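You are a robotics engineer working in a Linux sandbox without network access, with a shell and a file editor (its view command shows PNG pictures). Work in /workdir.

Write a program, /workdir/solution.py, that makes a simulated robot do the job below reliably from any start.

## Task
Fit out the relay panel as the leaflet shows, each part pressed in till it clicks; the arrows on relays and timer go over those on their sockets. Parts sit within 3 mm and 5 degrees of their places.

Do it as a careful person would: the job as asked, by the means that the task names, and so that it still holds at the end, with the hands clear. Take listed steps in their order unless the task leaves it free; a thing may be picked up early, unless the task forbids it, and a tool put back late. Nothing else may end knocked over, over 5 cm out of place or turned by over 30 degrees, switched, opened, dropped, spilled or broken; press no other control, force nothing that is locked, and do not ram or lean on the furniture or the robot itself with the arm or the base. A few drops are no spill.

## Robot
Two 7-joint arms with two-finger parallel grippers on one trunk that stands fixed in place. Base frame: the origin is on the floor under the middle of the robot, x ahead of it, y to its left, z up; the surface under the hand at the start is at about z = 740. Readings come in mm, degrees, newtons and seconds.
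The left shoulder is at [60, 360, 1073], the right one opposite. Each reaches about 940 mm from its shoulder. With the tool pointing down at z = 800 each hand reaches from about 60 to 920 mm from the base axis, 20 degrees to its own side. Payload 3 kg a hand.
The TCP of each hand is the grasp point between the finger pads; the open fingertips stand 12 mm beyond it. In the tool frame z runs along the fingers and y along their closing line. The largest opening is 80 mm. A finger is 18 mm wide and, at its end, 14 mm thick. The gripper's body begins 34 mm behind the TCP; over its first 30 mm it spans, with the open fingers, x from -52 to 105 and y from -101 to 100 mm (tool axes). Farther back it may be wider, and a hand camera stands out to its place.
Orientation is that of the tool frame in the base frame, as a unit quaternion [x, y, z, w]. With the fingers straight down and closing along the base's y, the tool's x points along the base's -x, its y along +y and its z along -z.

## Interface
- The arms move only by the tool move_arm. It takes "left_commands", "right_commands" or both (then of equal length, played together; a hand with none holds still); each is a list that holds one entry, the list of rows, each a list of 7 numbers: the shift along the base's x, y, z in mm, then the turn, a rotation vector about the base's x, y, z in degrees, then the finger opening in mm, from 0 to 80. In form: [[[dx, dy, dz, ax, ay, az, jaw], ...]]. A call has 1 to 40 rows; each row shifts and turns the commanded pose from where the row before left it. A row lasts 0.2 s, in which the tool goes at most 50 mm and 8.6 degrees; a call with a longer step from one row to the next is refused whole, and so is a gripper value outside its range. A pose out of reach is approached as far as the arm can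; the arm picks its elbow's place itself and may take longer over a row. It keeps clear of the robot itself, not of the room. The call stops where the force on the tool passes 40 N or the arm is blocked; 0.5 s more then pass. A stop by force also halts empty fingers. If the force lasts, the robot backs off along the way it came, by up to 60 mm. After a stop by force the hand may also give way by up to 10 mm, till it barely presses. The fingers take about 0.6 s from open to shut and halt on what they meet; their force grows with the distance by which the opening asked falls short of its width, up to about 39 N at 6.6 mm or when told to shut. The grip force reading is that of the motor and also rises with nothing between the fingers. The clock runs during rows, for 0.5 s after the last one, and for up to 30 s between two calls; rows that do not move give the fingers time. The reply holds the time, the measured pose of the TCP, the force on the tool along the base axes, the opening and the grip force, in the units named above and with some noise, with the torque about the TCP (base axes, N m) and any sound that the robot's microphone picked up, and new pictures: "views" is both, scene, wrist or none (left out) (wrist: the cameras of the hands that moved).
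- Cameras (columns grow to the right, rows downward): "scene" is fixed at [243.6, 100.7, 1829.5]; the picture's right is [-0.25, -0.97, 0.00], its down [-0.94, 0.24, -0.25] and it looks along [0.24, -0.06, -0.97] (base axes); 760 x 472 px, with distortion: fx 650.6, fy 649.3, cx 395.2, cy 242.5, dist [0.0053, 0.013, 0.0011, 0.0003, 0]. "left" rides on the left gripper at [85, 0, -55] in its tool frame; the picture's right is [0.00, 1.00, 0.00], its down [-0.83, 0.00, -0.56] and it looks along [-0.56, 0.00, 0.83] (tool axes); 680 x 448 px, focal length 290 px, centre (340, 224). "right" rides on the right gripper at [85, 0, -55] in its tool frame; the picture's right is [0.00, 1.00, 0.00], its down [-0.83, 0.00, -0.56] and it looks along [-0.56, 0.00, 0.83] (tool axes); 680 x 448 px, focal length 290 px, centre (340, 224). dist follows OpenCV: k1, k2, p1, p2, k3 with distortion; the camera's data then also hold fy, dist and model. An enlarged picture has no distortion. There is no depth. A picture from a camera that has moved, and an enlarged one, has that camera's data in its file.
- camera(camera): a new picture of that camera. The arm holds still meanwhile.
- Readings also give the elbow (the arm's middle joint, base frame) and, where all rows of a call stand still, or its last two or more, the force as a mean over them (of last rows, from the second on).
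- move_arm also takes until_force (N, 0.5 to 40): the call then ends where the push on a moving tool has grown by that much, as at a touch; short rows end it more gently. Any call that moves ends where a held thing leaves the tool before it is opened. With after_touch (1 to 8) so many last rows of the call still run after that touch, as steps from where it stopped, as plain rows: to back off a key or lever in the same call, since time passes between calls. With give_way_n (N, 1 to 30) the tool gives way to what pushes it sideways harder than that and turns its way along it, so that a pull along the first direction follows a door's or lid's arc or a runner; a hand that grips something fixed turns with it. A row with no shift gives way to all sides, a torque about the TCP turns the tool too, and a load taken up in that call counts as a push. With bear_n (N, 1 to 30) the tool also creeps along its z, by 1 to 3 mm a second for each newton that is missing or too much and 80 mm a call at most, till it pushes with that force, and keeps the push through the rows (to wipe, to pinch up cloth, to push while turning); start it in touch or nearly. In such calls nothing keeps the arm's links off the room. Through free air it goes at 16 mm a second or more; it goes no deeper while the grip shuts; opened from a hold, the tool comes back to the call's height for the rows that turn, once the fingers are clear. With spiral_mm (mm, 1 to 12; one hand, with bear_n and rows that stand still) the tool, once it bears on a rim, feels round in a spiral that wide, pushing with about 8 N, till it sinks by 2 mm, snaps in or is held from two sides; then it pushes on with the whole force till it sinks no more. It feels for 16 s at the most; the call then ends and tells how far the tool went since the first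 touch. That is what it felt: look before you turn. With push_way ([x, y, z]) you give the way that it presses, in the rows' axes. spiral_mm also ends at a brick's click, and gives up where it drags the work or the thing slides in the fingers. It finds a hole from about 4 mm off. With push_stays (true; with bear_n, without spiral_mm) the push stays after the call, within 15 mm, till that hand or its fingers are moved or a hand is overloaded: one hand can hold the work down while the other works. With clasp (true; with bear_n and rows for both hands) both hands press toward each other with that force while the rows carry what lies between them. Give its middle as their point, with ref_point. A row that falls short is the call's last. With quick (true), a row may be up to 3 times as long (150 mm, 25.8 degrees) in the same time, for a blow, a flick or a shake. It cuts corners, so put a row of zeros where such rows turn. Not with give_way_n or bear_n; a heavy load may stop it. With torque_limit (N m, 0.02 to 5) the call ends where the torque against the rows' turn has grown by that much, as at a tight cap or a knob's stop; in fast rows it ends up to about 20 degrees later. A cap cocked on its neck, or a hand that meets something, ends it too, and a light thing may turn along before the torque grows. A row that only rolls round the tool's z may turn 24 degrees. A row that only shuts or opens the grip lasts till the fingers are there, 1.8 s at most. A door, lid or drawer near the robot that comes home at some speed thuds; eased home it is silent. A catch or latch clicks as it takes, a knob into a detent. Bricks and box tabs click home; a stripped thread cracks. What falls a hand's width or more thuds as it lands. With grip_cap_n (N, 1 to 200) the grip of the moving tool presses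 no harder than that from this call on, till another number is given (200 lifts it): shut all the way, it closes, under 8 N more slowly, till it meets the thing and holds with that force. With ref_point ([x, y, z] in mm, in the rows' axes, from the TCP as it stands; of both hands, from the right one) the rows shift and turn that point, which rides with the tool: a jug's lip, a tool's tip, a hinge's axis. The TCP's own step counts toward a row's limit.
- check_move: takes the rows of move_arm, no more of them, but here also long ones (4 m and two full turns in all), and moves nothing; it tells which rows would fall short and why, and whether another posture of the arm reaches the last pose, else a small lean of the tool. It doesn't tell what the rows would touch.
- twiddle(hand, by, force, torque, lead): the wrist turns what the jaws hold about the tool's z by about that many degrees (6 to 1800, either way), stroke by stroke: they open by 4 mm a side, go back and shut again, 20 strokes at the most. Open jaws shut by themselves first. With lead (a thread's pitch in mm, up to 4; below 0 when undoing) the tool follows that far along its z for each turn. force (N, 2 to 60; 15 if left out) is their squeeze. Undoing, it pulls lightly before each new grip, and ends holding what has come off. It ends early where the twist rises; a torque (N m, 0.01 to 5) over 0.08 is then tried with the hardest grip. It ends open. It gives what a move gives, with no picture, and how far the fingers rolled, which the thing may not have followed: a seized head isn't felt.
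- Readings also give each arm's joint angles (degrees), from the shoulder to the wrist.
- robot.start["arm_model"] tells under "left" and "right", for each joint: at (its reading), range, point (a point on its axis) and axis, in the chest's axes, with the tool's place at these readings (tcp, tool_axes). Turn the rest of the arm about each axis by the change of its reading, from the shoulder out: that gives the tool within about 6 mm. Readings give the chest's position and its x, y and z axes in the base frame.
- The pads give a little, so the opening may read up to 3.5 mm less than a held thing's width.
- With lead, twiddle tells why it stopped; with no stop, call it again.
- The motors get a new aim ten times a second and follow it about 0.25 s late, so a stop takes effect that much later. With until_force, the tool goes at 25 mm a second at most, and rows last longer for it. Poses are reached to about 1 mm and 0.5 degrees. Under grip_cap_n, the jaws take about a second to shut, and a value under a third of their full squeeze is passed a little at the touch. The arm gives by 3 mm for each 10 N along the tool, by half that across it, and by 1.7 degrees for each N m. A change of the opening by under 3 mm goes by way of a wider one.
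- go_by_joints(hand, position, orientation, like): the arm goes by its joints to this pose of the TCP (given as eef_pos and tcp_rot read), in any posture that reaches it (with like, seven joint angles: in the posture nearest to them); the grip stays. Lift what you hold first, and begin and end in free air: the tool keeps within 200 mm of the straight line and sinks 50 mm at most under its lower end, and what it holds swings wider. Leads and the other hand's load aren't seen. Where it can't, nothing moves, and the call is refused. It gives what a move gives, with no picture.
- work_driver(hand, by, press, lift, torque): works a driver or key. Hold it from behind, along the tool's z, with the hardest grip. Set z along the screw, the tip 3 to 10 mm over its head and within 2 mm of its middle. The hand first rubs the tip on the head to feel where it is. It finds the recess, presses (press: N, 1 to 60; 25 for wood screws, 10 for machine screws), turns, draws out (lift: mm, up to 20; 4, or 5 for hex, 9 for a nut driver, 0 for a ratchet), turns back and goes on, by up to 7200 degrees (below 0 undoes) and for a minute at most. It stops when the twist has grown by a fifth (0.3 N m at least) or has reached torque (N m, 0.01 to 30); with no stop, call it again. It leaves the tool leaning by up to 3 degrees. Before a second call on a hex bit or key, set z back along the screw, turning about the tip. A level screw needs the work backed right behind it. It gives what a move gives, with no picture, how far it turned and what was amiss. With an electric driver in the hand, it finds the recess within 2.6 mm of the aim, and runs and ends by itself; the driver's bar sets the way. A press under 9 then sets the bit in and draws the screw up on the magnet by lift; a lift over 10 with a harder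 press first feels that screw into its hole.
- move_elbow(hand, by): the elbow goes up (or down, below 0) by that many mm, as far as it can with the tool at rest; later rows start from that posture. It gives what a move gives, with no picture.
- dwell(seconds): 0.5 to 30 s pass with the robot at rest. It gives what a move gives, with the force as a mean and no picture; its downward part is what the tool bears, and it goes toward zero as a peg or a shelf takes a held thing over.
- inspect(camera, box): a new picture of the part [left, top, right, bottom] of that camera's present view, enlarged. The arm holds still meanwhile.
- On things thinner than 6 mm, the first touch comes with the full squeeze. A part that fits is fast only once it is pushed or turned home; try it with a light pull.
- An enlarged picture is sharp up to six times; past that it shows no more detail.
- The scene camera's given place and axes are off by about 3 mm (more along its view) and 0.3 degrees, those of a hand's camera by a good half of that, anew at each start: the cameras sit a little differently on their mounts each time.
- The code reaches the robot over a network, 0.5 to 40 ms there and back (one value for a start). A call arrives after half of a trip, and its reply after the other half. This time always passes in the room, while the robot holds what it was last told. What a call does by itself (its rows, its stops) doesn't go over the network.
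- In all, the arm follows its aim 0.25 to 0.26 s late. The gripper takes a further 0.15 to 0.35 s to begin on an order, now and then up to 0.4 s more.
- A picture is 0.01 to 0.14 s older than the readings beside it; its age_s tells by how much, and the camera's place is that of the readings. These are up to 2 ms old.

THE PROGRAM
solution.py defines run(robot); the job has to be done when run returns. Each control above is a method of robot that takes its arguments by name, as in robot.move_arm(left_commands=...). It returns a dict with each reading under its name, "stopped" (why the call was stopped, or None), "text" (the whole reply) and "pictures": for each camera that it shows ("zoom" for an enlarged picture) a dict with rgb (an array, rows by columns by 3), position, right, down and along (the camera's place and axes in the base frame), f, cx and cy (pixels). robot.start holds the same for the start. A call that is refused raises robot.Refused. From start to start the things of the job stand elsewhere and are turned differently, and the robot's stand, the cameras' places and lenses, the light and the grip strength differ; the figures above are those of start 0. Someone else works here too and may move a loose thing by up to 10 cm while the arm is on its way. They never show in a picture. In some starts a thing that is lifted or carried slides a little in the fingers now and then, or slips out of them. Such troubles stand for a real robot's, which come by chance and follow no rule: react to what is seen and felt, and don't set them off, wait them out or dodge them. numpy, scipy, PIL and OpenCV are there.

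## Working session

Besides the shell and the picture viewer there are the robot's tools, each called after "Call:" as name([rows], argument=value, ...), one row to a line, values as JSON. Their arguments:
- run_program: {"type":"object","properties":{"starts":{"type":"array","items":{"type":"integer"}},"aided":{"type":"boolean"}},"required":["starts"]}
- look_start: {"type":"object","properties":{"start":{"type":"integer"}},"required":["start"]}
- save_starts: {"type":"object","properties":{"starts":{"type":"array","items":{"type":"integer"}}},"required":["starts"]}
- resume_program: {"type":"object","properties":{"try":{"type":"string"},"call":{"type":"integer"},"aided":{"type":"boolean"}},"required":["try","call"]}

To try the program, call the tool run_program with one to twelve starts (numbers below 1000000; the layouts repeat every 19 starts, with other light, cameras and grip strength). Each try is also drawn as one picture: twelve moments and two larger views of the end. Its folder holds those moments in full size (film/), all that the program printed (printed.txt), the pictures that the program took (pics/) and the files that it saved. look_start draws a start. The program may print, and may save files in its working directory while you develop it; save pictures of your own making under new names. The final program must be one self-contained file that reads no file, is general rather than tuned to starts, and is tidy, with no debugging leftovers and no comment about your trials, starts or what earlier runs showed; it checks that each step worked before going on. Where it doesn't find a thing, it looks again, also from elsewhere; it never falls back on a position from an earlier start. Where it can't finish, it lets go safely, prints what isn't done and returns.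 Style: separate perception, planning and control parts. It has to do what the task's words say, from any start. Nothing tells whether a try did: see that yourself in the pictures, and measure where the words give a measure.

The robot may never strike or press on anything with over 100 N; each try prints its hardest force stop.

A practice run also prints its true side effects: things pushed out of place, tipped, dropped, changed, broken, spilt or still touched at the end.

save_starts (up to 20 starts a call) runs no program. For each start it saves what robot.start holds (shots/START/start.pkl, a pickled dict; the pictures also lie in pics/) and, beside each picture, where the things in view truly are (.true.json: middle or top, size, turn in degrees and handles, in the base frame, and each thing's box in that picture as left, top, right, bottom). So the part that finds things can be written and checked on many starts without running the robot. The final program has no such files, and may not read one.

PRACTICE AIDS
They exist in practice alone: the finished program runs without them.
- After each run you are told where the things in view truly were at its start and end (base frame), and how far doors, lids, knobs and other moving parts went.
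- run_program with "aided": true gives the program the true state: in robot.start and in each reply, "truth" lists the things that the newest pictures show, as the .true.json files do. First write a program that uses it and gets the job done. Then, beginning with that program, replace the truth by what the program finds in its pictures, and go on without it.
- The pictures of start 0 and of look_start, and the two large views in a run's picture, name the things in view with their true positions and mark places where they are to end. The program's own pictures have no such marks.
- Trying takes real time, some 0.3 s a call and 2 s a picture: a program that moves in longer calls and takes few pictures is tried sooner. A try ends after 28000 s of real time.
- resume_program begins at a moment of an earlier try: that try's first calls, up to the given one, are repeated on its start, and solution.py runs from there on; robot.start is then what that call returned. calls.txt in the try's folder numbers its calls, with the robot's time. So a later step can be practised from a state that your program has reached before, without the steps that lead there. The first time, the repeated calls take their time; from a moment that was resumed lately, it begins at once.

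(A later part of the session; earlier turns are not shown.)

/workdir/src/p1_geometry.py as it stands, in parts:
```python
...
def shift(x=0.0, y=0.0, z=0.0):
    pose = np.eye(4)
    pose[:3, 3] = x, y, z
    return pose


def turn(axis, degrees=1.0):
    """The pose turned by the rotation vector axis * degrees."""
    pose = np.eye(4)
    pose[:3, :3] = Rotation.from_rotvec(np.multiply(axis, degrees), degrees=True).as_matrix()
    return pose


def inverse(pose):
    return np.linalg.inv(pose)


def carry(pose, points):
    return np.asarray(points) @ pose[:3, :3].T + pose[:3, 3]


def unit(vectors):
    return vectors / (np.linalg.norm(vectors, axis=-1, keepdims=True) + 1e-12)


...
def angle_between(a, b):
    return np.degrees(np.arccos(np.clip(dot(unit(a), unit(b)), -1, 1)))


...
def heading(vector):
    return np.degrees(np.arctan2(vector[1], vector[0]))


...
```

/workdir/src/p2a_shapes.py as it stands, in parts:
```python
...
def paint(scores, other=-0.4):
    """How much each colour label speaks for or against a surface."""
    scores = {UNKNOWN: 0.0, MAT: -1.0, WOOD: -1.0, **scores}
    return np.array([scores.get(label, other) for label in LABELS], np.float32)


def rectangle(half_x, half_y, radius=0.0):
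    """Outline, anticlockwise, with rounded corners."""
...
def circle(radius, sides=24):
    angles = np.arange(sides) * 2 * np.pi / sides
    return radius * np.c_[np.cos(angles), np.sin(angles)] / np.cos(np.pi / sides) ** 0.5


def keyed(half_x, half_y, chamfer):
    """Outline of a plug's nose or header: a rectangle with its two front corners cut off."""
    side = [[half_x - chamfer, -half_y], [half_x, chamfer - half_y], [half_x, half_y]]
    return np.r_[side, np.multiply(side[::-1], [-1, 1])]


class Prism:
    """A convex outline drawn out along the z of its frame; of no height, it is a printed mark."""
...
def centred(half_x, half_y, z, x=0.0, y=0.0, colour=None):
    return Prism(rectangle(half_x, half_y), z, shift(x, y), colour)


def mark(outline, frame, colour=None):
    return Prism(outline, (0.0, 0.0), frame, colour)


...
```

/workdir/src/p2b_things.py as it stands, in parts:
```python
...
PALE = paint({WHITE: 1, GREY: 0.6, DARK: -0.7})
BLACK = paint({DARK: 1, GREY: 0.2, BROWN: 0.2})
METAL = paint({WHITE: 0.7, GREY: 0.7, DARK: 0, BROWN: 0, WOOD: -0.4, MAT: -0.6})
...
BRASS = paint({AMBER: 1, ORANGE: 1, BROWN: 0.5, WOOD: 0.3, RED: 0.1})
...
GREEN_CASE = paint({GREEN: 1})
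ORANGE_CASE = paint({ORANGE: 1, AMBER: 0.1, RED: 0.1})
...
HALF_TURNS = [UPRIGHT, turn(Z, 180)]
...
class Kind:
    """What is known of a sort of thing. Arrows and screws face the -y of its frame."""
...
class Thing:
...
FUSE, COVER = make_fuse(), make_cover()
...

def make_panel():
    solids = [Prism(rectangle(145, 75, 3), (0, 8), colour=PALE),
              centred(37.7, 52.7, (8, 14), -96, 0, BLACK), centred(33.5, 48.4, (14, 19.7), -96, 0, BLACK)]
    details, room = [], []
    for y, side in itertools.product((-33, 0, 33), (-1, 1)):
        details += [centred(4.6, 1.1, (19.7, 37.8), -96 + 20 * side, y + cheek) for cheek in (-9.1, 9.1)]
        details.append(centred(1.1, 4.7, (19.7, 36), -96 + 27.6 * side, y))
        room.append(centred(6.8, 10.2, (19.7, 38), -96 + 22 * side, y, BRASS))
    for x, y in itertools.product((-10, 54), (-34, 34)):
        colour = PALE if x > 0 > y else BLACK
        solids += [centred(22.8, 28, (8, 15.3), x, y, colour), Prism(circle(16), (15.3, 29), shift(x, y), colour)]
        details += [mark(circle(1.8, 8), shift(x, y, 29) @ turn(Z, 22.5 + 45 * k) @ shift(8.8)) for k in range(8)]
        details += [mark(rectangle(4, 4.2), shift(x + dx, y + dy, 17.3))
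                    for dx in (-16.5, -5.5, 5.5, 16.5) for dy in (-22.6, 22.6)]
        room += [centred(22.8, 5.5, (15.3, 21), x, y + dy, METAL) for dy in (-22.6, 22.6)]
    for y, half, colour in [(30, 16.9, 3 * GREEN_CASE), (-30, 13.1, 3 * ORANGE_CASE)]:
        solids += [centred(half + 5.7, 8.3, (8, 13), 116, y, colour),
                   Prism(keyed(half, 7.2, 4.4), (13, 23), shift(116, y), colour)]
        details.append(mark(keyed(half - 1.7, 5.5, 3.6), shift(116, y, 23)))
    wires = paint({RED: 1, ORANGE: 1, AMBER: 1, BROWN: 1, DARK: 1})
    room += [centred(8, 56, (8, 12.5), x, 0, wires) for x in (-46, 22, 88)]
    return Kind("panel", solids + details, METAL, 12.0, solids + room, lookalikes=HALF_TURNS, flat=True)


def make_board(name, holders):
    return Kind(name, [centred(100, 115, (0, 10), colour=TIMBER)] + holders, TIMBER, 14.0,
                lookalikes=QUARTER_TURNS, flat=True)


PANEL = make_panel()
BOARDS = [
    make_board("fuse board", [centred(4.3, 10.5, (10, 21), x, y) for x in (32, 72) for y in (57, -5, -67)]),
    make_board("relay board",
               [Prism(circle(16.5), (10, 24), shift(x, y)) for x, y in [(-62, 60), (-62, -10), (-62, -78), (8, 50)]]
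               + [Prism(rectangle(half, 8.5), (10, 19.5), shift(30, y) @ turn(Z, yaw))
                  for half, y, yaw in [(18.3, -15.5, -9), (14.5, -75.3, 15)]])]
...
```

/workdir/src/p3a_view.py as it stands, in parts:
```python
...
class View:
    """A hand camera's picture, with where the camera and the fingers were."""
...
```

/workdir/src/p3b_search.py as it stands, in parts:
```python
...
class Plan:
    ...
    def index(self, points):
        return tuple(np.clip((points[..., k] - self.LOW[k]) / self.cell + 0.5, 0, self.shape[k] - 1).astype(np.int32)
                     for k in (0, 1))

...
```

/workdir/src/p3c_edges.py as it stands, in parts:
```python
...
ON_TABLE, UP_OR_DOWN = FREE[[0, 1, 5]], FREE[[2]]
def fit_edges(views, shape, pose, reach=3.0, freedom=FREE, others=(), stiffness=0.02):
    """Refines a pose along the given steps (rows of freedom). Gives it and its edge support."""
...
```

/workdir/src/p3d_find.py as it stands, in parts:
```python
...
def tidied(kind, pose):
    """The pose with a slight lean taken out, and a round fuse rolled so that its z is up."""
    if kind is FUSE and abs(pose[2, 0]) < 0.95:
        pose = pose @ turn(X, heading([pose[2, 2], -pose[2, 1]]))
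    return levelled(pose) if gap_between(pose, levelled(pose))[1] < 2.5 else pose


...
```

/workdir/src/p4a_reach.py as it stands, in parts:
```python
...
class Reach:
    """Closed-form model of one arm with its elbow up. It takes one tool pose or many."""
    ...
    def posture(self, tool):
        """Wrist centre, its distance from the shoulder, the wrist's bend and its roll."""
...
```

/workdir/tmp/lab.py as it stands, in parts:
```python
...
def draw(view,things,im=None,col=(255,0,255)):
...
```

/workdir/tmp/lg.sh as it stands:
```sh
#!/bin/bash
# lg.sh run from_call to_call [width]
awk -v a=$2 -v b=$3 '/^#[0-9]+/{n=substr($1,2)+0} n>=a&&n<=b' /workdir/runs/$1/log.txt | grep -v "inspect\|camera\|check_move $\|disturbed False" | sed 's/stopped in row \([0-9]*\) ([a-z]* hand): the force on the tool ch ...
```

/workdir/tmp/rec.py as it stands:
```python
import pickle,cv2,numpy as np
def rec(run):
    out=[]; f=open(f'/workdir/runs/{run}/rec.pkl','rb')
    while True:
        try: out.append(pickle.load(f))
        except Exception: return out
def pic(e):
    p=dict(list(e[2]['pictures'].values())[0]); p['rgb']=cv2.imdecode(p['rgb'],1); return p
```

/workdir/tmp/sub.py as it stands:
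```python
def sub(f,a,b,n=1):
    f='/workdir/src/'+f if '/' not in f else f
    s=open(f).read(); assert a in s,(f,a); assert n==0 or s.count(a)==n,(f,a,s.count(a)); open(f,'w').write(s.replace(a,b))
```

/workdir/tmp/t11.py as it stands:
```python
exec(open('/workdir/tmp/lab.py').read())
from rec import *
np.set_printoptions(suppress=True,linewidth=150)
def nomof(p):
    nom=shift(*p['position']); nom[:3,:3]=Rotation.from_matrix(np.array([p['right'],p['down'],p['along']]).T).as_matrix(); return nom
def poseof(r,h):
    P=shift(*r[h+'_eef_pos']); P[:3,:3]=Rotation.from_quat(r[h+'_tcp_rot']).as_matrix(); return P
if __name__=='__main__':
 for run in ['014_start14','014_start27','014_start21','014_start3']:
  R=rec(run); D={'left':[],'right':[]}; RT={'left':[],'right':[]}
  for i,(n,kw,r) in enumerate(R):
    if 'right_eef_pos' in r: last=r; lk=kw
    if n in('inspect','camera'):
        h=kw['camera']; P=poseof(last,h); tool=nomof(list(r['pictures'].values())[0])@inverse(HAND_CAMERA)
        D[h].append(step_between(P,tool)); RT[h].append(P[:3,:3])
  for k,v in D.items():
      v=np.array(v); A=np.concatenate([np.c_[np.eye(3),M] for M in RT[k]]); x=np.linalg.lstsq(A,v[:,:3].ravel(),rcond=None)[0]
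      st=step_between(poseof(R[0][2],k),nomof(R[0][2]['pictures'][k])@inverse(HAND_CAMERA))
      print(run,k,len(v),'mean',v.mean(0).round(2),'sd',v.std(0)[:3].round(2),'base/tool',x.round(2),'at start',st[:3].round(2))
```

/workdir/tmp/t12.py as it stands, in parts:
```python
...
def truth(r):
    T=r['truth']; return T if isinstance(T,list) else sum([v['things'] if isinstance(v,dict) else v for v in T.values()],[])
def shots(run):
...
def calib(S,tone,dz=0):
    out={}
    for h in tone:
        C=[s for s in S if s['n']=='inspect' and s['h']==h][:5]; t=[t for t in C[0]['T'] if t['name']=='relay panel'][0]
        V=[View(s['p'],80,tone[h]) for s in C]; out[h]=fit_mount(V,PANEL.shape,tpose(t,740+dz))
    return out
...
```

```bash
cd /workdir; cat > tmp/e1.py <<'E'
exec(open('/workdir/tmp/sub.py').read())
s=open('/workdir/src/p2b_things.py').read()
a=s.index('def make_panel'); b=s.index('def make_board')
s=s[:a]+'''def make_panel():
    plate = 6.6
    solids = [Prism(rectangle(145, 75, 3), (0, plate), colour=PALE),
              centred(37.7, 52.7, (plate, 12.6), -96, 0, BLACK),
              centred(33.5, 48.4, (12.6, 18.3), -96, 0, BLACK)]
    details, room = [], []
    for y, side in itertools.product((-33, 0, 33), (-1, 1)):
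        details += [centred(4.6, 1.1, (18.3, 36.4), -96 + 20 * side, y + cheek) for cheek in (-9.1, 9.1)]
        details.append(centred(1.1, 4.7, (18.3, 34.6), -96 + 27.6 * side, y))
        room.append(centred(6.8, 10.2, (18.3, 38), -96 + 22 * side, y, BRASS))
    for x, y in itertools.product((-10, 54), (-34, 34)):
        colour, middle = PALE if x > 0 > y else BLACK, shift(x, y)
        solids += [centred(22.8, 28, (plate, 13.9), x, y, colour),
                   Prism(circle(16), (13.9, 27.6), middle, colour)]
        details += [mark(circle(1.8, 8), middle @ turn(Z, 22.5 + 45 * k) @ shift(8.8, 0, 27.6))
                    for k in range(8)]
        details += [mark(rectangle(4, 4.2), middle @ shift(dx, dy, 15.9))
                    for dx in (-16.5, -5.5, 5.5, 16.5) for dy in (-22.6, 22.6)]
        room += [centred(22.8, 5.5, (13.9, 20), x, y + dy, METAL) for dy in (-22.6, 22.6)]
    for y, half, colour in [(30, 16.9, 3 * GREEN_CASE), (-30, 13.1, 3 * ORANGE_CASE)]:
        solids += [centred(half + 5.7, 8.3, (plate, 11.6), 116, y, colour),
                   Prism(keyed(half, 7.2, 4.4), (11.6, 21.6), shift(116, y), colour)]
        details.append(mark(keyed(half - 1.7, 5.5, 3.6), shift(116, y, 21.6)))
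    wires = paint({RED: 1, ORANGE: 1, AMBER: 1, BROWN: 1, DARK: 1})
    room += [centred(8, 56, (plate, 12), x, 0, wires) for x in (-46, 22, 88)]
    return Kind("panel", solids + details, METAL, 12.0, solids + room, lookalikes=HALF_TURNS, flat=True)


'''+s[b:]
open('/workdir/src/p2b_things.py','w').write(s)
E
python3 tmp/e1.py; OMP_NUM_THREADS=1 python3 tmp/t12.py 0; tmp/lg.sh 014_start27 305 618 | grep "^< \(study\|in_slot\|choose \|hover\)\|snap\|uf1[5-9]\|uf2\|uf3\|PRINT" | cut -c1-175 | head -48
```

```text
mount 8 [-0.41  0.74  0.02  0.06  0.01 -0.02] [1.26 0.67 1.53 0.12 0.19 0.18]
study 20 [-0.03 -0.11  0.04] [0.25 0.31 0.28]
hand 11 [-0.2  -0.23  0.07] [0.29 0.32 0.52]
< study S(relay@[588.4, -327.1, 782.7]y3.7t0.0 c0.69 e0.91)  [7.7s]
< choose Move(relay@[588.4, -327.1, 782.7]y3.7t0.0 right grasp[0.0, 0.0, 27.5] lean0.0 w34.0 gap8.0 rel8.0 -> [642.7, -5.1, 787.0]y-88.9t0.0 relay K2 c0.7)  [13.9s]
< hover S(relay@[588.9, -327.6, 782.7]y3.7t0.0 c0.45 e0.82) from [588.4, -327.1, 782.7]y3.7t0.0
#348 t543 r n30 d[0.0, 0.0, -23.5] uf18 -> [642.4, -4.2, 826.8] F[-0.9, -0.8, 0.4] w33.6 stopped in row 18 (right hand): the force on the tool changed by as much as was asked;
#349 t549 r n26 d[0.0, 0.0, -20.5] uf24 -> [642.9, -4.7, 814.9] F[-6.9, -4.3, 15.7] w33.6  heard: snap
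< in_slot True S(relay@[641.7, -4.6, 786.6]y-88.7t0.0 c0.74 e0.82) seat [641.7, -4.6, 787.0]y-88.7t0.0 [0.0s]
PRINT relay K2: home
< study S(relay@[612.0, -55.3, 768.7]y11.3t91.7 c0.79 e0.88)  [11.8s]
< choose Move(relay@[612.0, -55.3, 768.7]y11.3t91.7 right grasp[-5.5, -2.3, 0.0] lean90.0 w62.8 gap8.0 rel8.0 -> [465.0, 99.0, 757.0]y-135.0t90.0 None c39.4)  [49.8s]
< hover S(relay@[611.4, -55.5, 768.7]y11.4t91.7 c0.58 e0.72) from [612.0, -55.3, 768.7]y11.3t91.7
PRINT relay K3: the hand met something on its way down
< study S(relay@[394.1, 113.8, 758.3]y13.6t90.0 c0.70 e0.89)  [8.1s]
< choose Move(relay@[394.1, 113.8, 758.3]y13.6t90.0 right grasp[0.0, 2.8, 20.3] lean45.0 w34.0 gap8.0 rel8.0 -> [474.0, 9.0, 771.4]y180.0t0.0 None c15.6)  [21.2s]
< hover S(relay@[394.3, 113.9, 758.3]y13.8t90.0 c0.73 e0.92) from [394.1, 113.8, 758.3]y13.6t90.0
#424 t704 r n12 d[0.2, -0.1, -6.9] uf2 -> [475.2, 5.8, 792.8] F[0.6, -0.9, 0.4] w33.6 STOP5
< study S(relay@[486.9, -50.1, 758.1]y58.9t90.0 c0.83 e0.86)  [12.2s]
< choose Move(relay@[486.9, -50.1, 758.1]y58.9t90.0 right grasp[-3.3, 0.0, 19.7] lean56.3 w34.0 gap8.0 rel8.0 -> [465.0, -90.0, 771.4]y-120.0t0.0 None c17.1)  [19.3s]
< hover S(relay@[486.8, -49.8, 758.1]y-120.6t90.0 c0.19 e0.75) from [486.9, -50.1, 758.1]y58.9t90.0
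#459 t762 r n12 d[-0.0, -0.0, -6.9] uf2 -> [469.0, -86.0, 790.5] F[-0.5, -0.9, 0.1] w33.6 STOP7
< study S(relay@[467.2, -87.5, 772.0]y150.3t0.0 c0.59 e0.84)  [10.4s]
< choose Move(relay@[467.2, -87.5, 772.0]y150.3t0.0 right grasp[0.0, 0.0, 21.5] lean0.0 w34.0 gap8.0 rel8.0 -> [572.5, 58.0, 787.0]y-88.8t0.0 relay K3 c0.0)  [13.2s]
< hover S(relay@[467.0, -87.4, 772.0]y150.3t0.0 c0.72 e0.87) from [467.2, -87.5, 772.0]y150.3t0.0
#493 t812 r n30 d[0.0, 0.0, -23.4] uf17 -> [573.5, 57.6, 808.4] F[1.1, -0.8, -0.3] w33.7 stopped in row 30 (right hand): the force on the tool changed by as much as was asked;
< in_slot True S(relay@[572.6, 57.6, 787.8]y-88.8t0.0 c0.78 e0.91) seat [572.6, 57.6, 787.0]y-88.8t0.0 [0.0s]
PRINT relay K3: home
< study S(timer@[420.7, -202.0, 774.8]y-177.2t0.0 c0.87 e0.92)  [15.9s]
< choose Move(timer@[420.7, -202.0, 774.8]y-177.2t0.0 right grasp[0.0, 0.0, 19.5] lean0.0 w34.0 gap8.0 rel8.0 -> [574.0, -6.4, 789.3]y-88.8t0.0 timer c0.0)  [19.2s]
< hover S(timer@[420.4, -201.8, 774.8]y-176.8t0.0 c0.78 e0.84) from [420.7, -202.0, 774.8]y-177.2t0.0
#530 t866 r n30 d[0.0, 0.0, -23.5] uf16 -> [574.8, -7.9, 809.2] F[0.3, 1.2, 0.4] w33.8 stopped in row 30 (right hand): the force on the tool changed by as much as was asked; t
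< in_slot True S(timer@[573.8, -6.4, 790.2]y-88.7t0.0 c0.92 e0.92) seat [573.8, -6.4, 789.3]y-88.7t0.0 [0.0s]
PRINT timer: home
< study S(green plug@[692.6, -288.7, 765.8]y114.1t0.0 c0.81 e0.94)  [12.6s]
< choose Move(green plug@[692.6, -288.7, 765.8]y114.1t0.0 right grasp[0.0, 0.0, 13.0] lean0.0 w15.0 gap8.0 rel8.0 -> [639.2, -66.9, 768.3]y-88.7t0.0 green plug X1 c1.5)  [16.5
< hover S(green plug@[692.8, -288.4, 765.8]y114.5t0.0 c0.77 e0.83) from [692.6, -288.7, 765.8]y114.1t0.0
#570 t924 r n25 d[0.0, 0.0, -19.4] uf17 -> [640.3, -67.3, 781.2] F[-7.4, -2.1, 14.1] w14.6  heard: snap
< in_slot True S(green plug@[639.0, -67.0, 769.4]y-88.7t0.0 c0.31 e0.93) seat [639.0, -67.0, 768.3]y-88.7t0.0 [0.0s]
PRINT green plug X1: home
< study S(orange plug@[411.9, -27.8, 755.6]y138.4t0.0 c0.81 e0.94)  [10.9s]
< choose Move(orange plug@[411.9, -27.8, 755.6]y138.4t0.0 right grasp[0.0, 0.0, 13.0] lean0.0 w15.0 gap8.0 rel8.0 -> [579.0, -68.4, 768.3]y-88.7t0.0 orange plug X2 c2.0)  [13.
< hover S(orange plug@[411.9, -27.7, 755.6]y138.7t0.0 c0.80 e0.83) from [411.9, -27.8, 755.6]y138.4t0.0
#611 t982 r n25 d[0.0, 0.0, -19.3] uf15 -> [580.4, -69.4, 781.3] F[-0.2, 0.1, 0.9] w14.1 stopped in row 24 (right hand): the force on the tool changed by as much as was asked;
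< in_slot True S(orange plug@[579.2, -68.5, 769.4]y-88.7t0.0 c0.47 e0.95) seat [579.2, -68.5, 768.3]y-88.7t0.0 [0.0s]
PRINT orange plug X2: home
PRINT All parts are home.
```

```bash
cd /workdir; tmp/lg.sh 014_start27 412 432 220| grep -v "update\|find"; python3 - <<'E'
exec(open('/workdir/tmp/t12.py').read().split("if __name__=='__main__':\n  dz")[0])
R=rec('014_start27')
for i in range(412,432):
    n,kw,r=R[i]
    if 'truth' in r and r['truth']: print(i,n,[(t['centre'],t['yaw'],t['tilt']) for t in truth(r) if t['name']=='amber relay' and t['centre'][0]<520], [l for l in r['text'].split('\n') if l.startswith('heard')])
E
```

```text
#412 t683 r n5 d[0.0, 0.0, 51.0] uf0 -> [398.8, 93.8, 833.1] F[-0.4, -0.3, -0.9] w33.6 
#413 t686 r n10 d[15.0, -17.6, 6.5] uf0 -> [414.3, 76.4, 839.3] F[-0.3, -0.4, -0.6] w33.6 
#414 t688 r n10 d[15.0, -17.6, 6.5] uf0 -> [429.3, 58.3, 844.7] F[0.4, -0.6, -1.0] w33.6 
#415 t691 r n10 d[15.0, -17.6, 6.5] uf0 -> [444.1, 41.3, 851.0] F[0.2, -0.1, -0.5] w33.6 
#416 t693 r n10 d[15.0, -17.6, 6.5] uf0 -> [459.5, 24.2, 858.1] F[-1.8, 0.3, -0.6] w33.6 
#417 joints r -> [459.1, 23.5, 858.1] [20.2, 21.1, 22.9, 141.9, 4.9, -7.3, -21.9] None
#418 t697 r n10 d[15.0, -17.6, 6.5] uf0 -> [474.2, 6.1, 864.7] F[-0.2, -0.3, -0.7] w33.6 
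#419 t698 r n6 d[0.0, 0.0, -30.0] uf6 -> [474.1, 6.4, 834.0] F[-0.4, 0.4, -1.3] w33.6 
< fit_in_hand S(relay@[473.1, 10.8, 814.1]y179.6t2.3 c0.78 e0.95) from [474.0, 9.4, 812.8]y179.6t0.3 [0.0s]
> choose_for_held relay K3
< choose_for_held Move(relay@[473.1, 10.8, 814.1]y179.6t2.3 right grasp[-1.1, 3.6, 20.1] lean42.2 w34.0 gap0.0 rel8.0 -> [474.0, 9.0, 771.4]y180.0t0.0 None c1.7)  [0.8s]
> put_down
#422 t700 r n3 d[0.9, -0.7, -5.9] uf4 -> [475.3, 5.2, 828.6] F[0.6, 1.1, -0.5] w33.6 
#423 t702 r n9 d[-0.1, 0.1, -33.0] uf4 -> [474.5, 5.8, 795.0] F[-0.1, -0.3, -0.5] w33.6 
#424 t704 r n12 d[0.2, -0.1, -6.9] uf2 -> [475.2, 5.8, 792.8] F[0.6, -0.9, 0.4] w33.6 STOP5
> let_go
#425 t706 r n3 d[0.0, 0.0, 0.0] uf0 -> [475.2, 5.8, 792.8] F[0.2, 0.7, -0.7] w49.7 
#426 t708 r n11 d[0.0, 0.0, 42.0] uf6 -> [475.1, 5.3, 834.6] F[0.7, 0.4, -0.5] w49.7 
> choose relay K3
> study relay@[474.1, 9.4, 772.7]y-179.7t0.0
#428 t710 r n3 d[0.0, 0.0, 0.0] uf0 -> [475.3, 5.3, 834.6] F[-0.2, 0.4, 0.6] w79.8 
#429 t711 r n1 d[0.0, 0.0, 0.5] uf0 -> [475.3, 5.1, 835.8] F[-0.8, -0.3, -0.4] w79.8 
#430 joints r -> [475.1, 5.5, 835.0] [-26.4, 47.1, 62.0, 138.2, 24.3, -2.1, -95.5] None
#431 t716 r n9 d[-39.0, 41.3, 41.3] uf0 -> [436.1, 47.1, 877.1] F[0.2, -0.5, 0.8] w79.8 
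#432 t718 r n9 d[-39.0, 41.3, 41.3] uf0 -> [396.8, 88.4, 917.6] F[-0.6, -0.5, -0.1] w79.8 
412 move_arm [([394.0, 114.0, 829.0], 13.0, 90)] []
413 move_arm [([401.0, 89.0, 829.0], 46.0, 72)] []
414 move_arm [([415.0, 61.0, 829.0], 80.0, 54)] []
415 move_arm [([436.0, 38.0, 832.0], 113.0, 36)] []
416 move_arm [([458.0, 22.0, 837.0], 147.0, 18)] []
417 go_by_joints [([458.0, 21.0, 837.0], 147.0, 18)] []
418 move_arm [([474.0, 10.0, 844.0], 180.0, 0)] []
419 move_arm [([474.0, 10.0, 813.0], 180.0, 0)] []
420 inspect [([474.0, 10.0, 813.0], 180.0, 0)] []
421 check_move [([474.0, 10.0, 813.0], 180.0, 0)] []
422 move_arm [([475.0, 9.0, 807.0], -180.0, 2)] []
423 move_arm [([474.0, 9.0, 774.0], -180.0, 2)] []
424 move_arm [([475.0, 9.0, 772.0], -180.0, 2)] []
425 move_arm [([488.0, -50.0, 757.0], 172.0, 90)] []
426 move_arm [([488.0, -50.0, 757.0], 172.0, 90)] []
427 check_move [([488.0, -50.0, 757.0], 172.0, 90)] []
428 move_arm [([488.0, -50.0, 757.0], 172.0, 90)] []
429 move_arm [([488.0, -50.0, 757.0], 172.0, 90)] []
430 go_by_joints [([488.0, -50.0, 757.0], 172.0, 90)] []
431 move_arm [([488.0, -50.0, 757.0], 172.0, 90)] []
```

```bash
cd /workdir; cat > tmp/t13.py <<'E'
exec(open('/workdir/tmp/t11.py').read().split('if __name__')[0])
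RR={h:Reach(h,[0,0,1073]) for h in('left','right')}
if __name__=='__main__':
  R=rec('014_start27'); h='right'
  for i in list(range(402,460)):
    n,kw,r=R[i]
    if n in('go_by_joints',) or n=='move_arm' and 'until_force' not in kw:
        P=poseof(r,h); w,span,bend,roll=RR[h].posture(P)
        print(i,n[:2],np.round(r[h+'_joint angles']).astype(int),'el',np.round(r[h+'_elbow']).astype(int)[1],'bend',round(bend),'roll',round(roll),'hd',round(heading(w-RR[h].shoulder)),'lean',round(angle_between(P[:3,2],-Z)))
E
python3 tmp/t13.py
```

```text
402 mo [ 46  27   0 118  50  47  52] el -197 bend 47 roll 51 hd 47 lean 34
403 mo [ 41  25   8 127  91  32  41] el -213 bend 31 roll 66 hd 48 lean 45
405 mo [ 42  29   7 126  94  33  37] el -203 bend 30 roll 65 hd 48 lean 45
410 mo [ 41  36   7 122  98  33  31] el -189 bend 30 roll 65 hd 47 lean 45
412 mo [ 41  25   7 128  91  33  41] el -216 bend 32 roll 65 hd 48 lean 45
413 mo [ 47  25  -1 122  44  42  54] el -207 bend 42 roll 54 hd 46 lean 27
414 mo [ 55  24  -8 121  17  41  44] el -200 bend 40 roll 48 hd 47 lean 9
415 mo [ 57  20 -10 132  -2  20  26] el -212 bend 21 roll 32 hd 46 lean 9
416 mo [ 20  21  21 142  -8  -7 -11] el -269 bend -5 roll -30 hd 45 lean 27
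417 go [ 20  21  23 142   5  -7 -22] el -267 bend -5 roll -30 hd 45 lean 27
418 mo [-35  52  61 139 -30  -1 -50] el -458 bend 30 roll -111 hd 36 lean 45
425 mo [-25  56  50 135 -31  -5 -52] el -425 bend 26 roll -112 hd 37 lean 42
428 mo [-30  52  56 138 -31  -2 -50] el -437 bend 28 roll -111 hd 37 lean 42
429 mo [-30  52  56 138 -31  -2 -50] el -441 bend 28 roll -111 hd 37 lean 42
430 go [-26  47  62 138  24  -2 -96] el -411 bend 28 roll -111 hd 37 lean 42
431 mo [ 37  16  13 138  26   6 -43] el -247 bend 7 roll -37 hd 48 lean 21
432 mo [ 61  14  -8 125   3  41  10] el -225 bend 41 roll 12 hd 53 lean 0
434 mo [ 45  14 -14 125   6  41 -15] el -262 bend 41 roll -11 hd 30 lean 0
436 mo [ 54  20 -12 116   6  44  -4] el -221 bend 44 roll 0 hd 42 lean 0
439 mo [ 38  16   2 136  24  14 -45] el -256 bend 14 roll -40 hd 39 lean 17
440 mo [  -8   26   42  137   75   10 -126] el -332 bend 20 roll -104 hd 33 lean 34
442 mo [  -8   31   43  135   79    7 -132] el -334 bend 19 roll -105 hd 33 lean 34
447 mo [  -9   40   44  130   85    2 -144] el -344 bend 17 roll -106 hd 32 lean 34
449 mo [  -8   24   42  137   73   11 -125] el -331 bend 21 roll -105 hd 32 lean 34
450 go [  13   20   21  136   81   18 -128] el -291 bend 21 roll -105 hd 32 lean 33
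451 mo [ 53  19 -17 130  -1  41 -34] el -235 bend 42 roll -28 hd 36 lean 11
452 go [ 36  18  -1 130  -9  42 -28] el -258 bend 42 roll -28 hd 36 lean 11
453 mo [ 44  40  -4  95 -14  99 -15] el -179 bend 99 roll -14 hd 41 lean 56
```

```bash
cd /workdir; python3 - <<'E'
exec(open('/workdir/tmp/t12.py').read().split("if __name__=='__main__':\n  dz")[0])
R=rec('014_start27')
I=[i for i in range(385,440) if R[i][0]=='inspect']; print(I)
ims=[pic(R[i])['rgb'] for i in I if i!=420][:4]
cv2.imwrite('tmp/a.png',np.vstack([np.hstack(ims[:2]),np.hstack(ims[2:4])])[:,:,::-1])
E
```

```text
[394, 396, 398, 420, 433, 435, 437]
```

View /workdir/tmp/a.png

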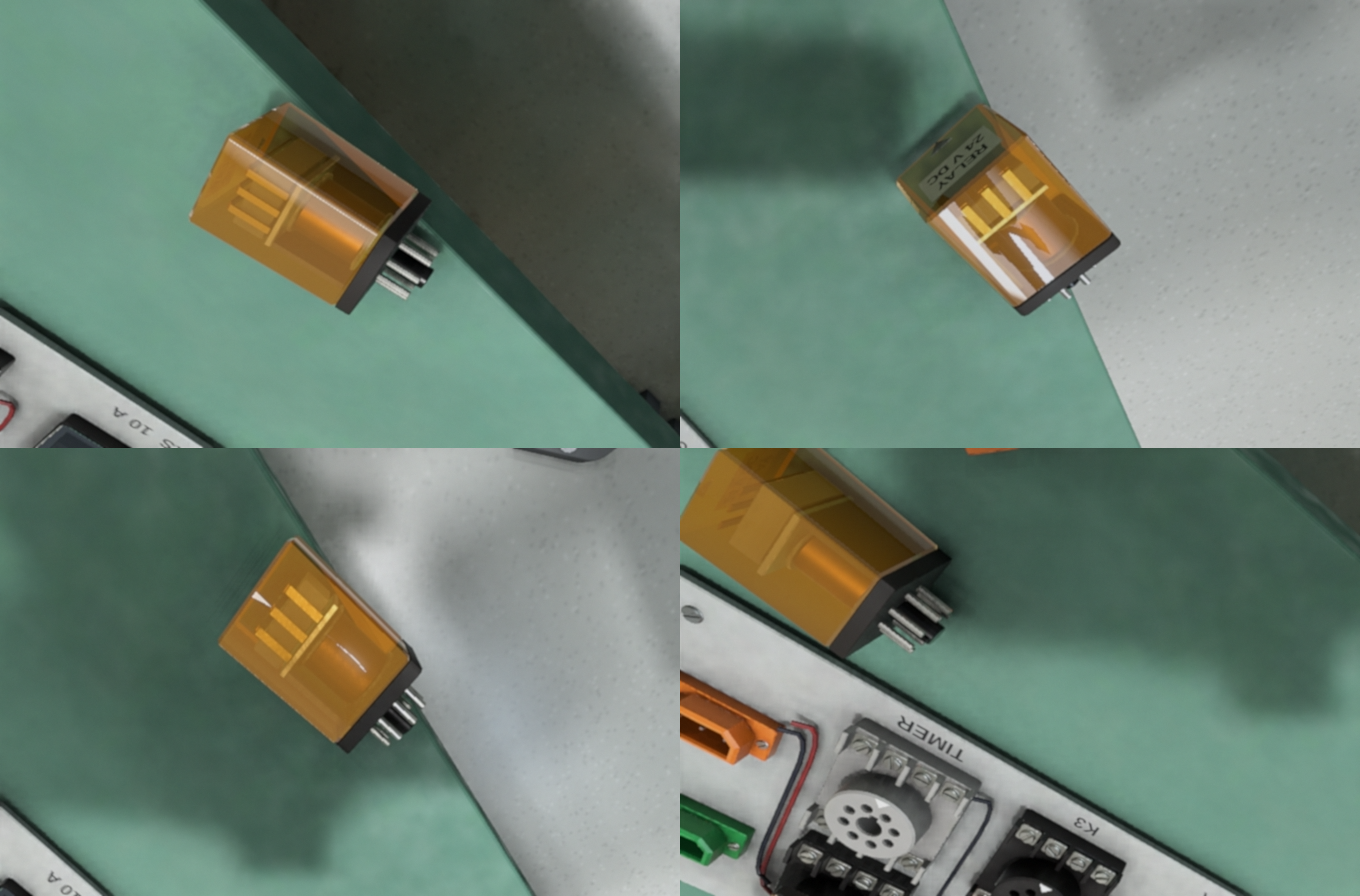

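```bash
cd /workdir; grep "< study" runs/014_start3/log.txt | tail -2; grep "< update" runs/014_start3/log.txt | tail -1 | tr '|' '\n' | grep "fuse board"; python3 - <<'E'
exec(open('/workdir/tmp/t12.py').read().split("if __name__=='__main__':\n  dz")[0])
S,tone=shots('014_start3'); C=calib(S,tone)
I=[s for s in S if s['n']=='inspect'][-3:]
V=[View(q['p'],80,tone[q['h']],C[q['h']][0]) for q in I]
for v,q in zip(V,I): v.rgb=q['p']['rgb']
B=shift(594,244,740)@turn(Z,-85); F=fit_edges(V,FUSE.shape,shift(564,176,757)@turn(Z,-46))[0]
B2,e=fit_edges(V,BOARDS[0].shape,B,3,ON_TABLE,[Thing(FUSE,F)]); print(B2[:3,3],heading(B2[:3,0]),e,F[:3,3])
for h in BOARDS[0].bulk[1:]: print(carry(inverse(tidied(FUSE,F))@B2,h.corners[4:])[:,:2].round(1).tolist())
ims=[draw(v,[Thing(BOARDS[0],B2),Thing(FUSE,F)]) for v in V]
cv2.imwrite('tmp/a.png',np.hstack(ims[1:])[:,:,::-1])
# q5 convention
RR={h:Reach(h,[0,0,1073]) for h in('left','right')}
for run in ['014_start27','014_start3']:
 seen=set()
 for n,kw,r in rec(run):
  if n=='move_arm':
    h='left' if 'left_commands' in kw else 'right'; q=np.array(r[h+'_joint angles']); P=poseof(r,h)
    lean=angle_between(P[:3,2],-Z)
    if abs(q[2])<9 and abs(q[4])>14 and (h,round(q[4]/15)) not in seen:
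        seen.add((h,round(q[4]/15))); w=RR[h].posture(P)[0]; side=np.cross(Z,unit((w-RR[h].shoulder)*[1,1,0])); print(h,q.round(),'side comp',round(P[:3,2]@side,2))
E
```

```text
< study S(fuse@[563.5, 175.3, 758.4]y-46.0t0.0 c0.71 e0.84)  [10.3s]
< study S(fuse@[563.3, 175.3, 758.3]y-46.1t0.0 c0.72 e0.84)  [11.8s]
 fuse board@[593.9, 243.7, 740.0]y-84.4t0.0 
[595.19414552 244.11432853 740.        ] -84.66615880825744 0.7301265812839645 [563.64433167 174.92370632 756.6053239 ]
[[43.0, 100.6], [36.3, 106.0], [23.1, 89.7], [29.8, 84.3]]
[[4.1, 52.4], [-2.6, 57.8], [-15.8, 41.4], [-9.1, 36.0]]
[[-34.8, 4.1], [-41.5, 9.5], [-54.7, -6.9], [-48.0, -12.3]]
[[74.1, 75.6], [67.4, 81.0], [54.3, 64.6], [61.0, 59.2]]
[[35.2, 27.3], [28.5, 32.7], [15.4, 16.3], [22.1, 10.9]]
[[-3.6, -21.0], [-10.3, -15.6], [-23.5, -32.0], [-16.8, -37.4]]
left [ -6.   5.  -1. 157.  21.  14. -30.] side comp -0.09
left [ -8.  11.   2. 156.  27.  10. -36.] side comp -0.09
right [ 18.  28.   7. 119. -80.  14. -81.] side comp -0.22
right [ 20.  34.   5. 116. -88.  13. -72.] side comp -0.22
right [ 51.  25.   7. 109. -28.  54. -60.] side comp -0.34
right [ 52.  30.  -3. 107.  25.  58.  44.] side comp 0.33
right [ 46.  27.   0. 118.  50.  47.  52.] side comp 0.56
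right [ 41.  25.   8. 127.  91.  32.  41.] side comp 0.58
right [ 41.  36.   7. 122.  98.  33.  31.] side comp 0.59
right [ 55.  24.  -8. 121.  17.  41.  44.] side comp 0.13
right [ 44.  40.  -4.  95. -14.  99. -15.] side comp -0.27
```

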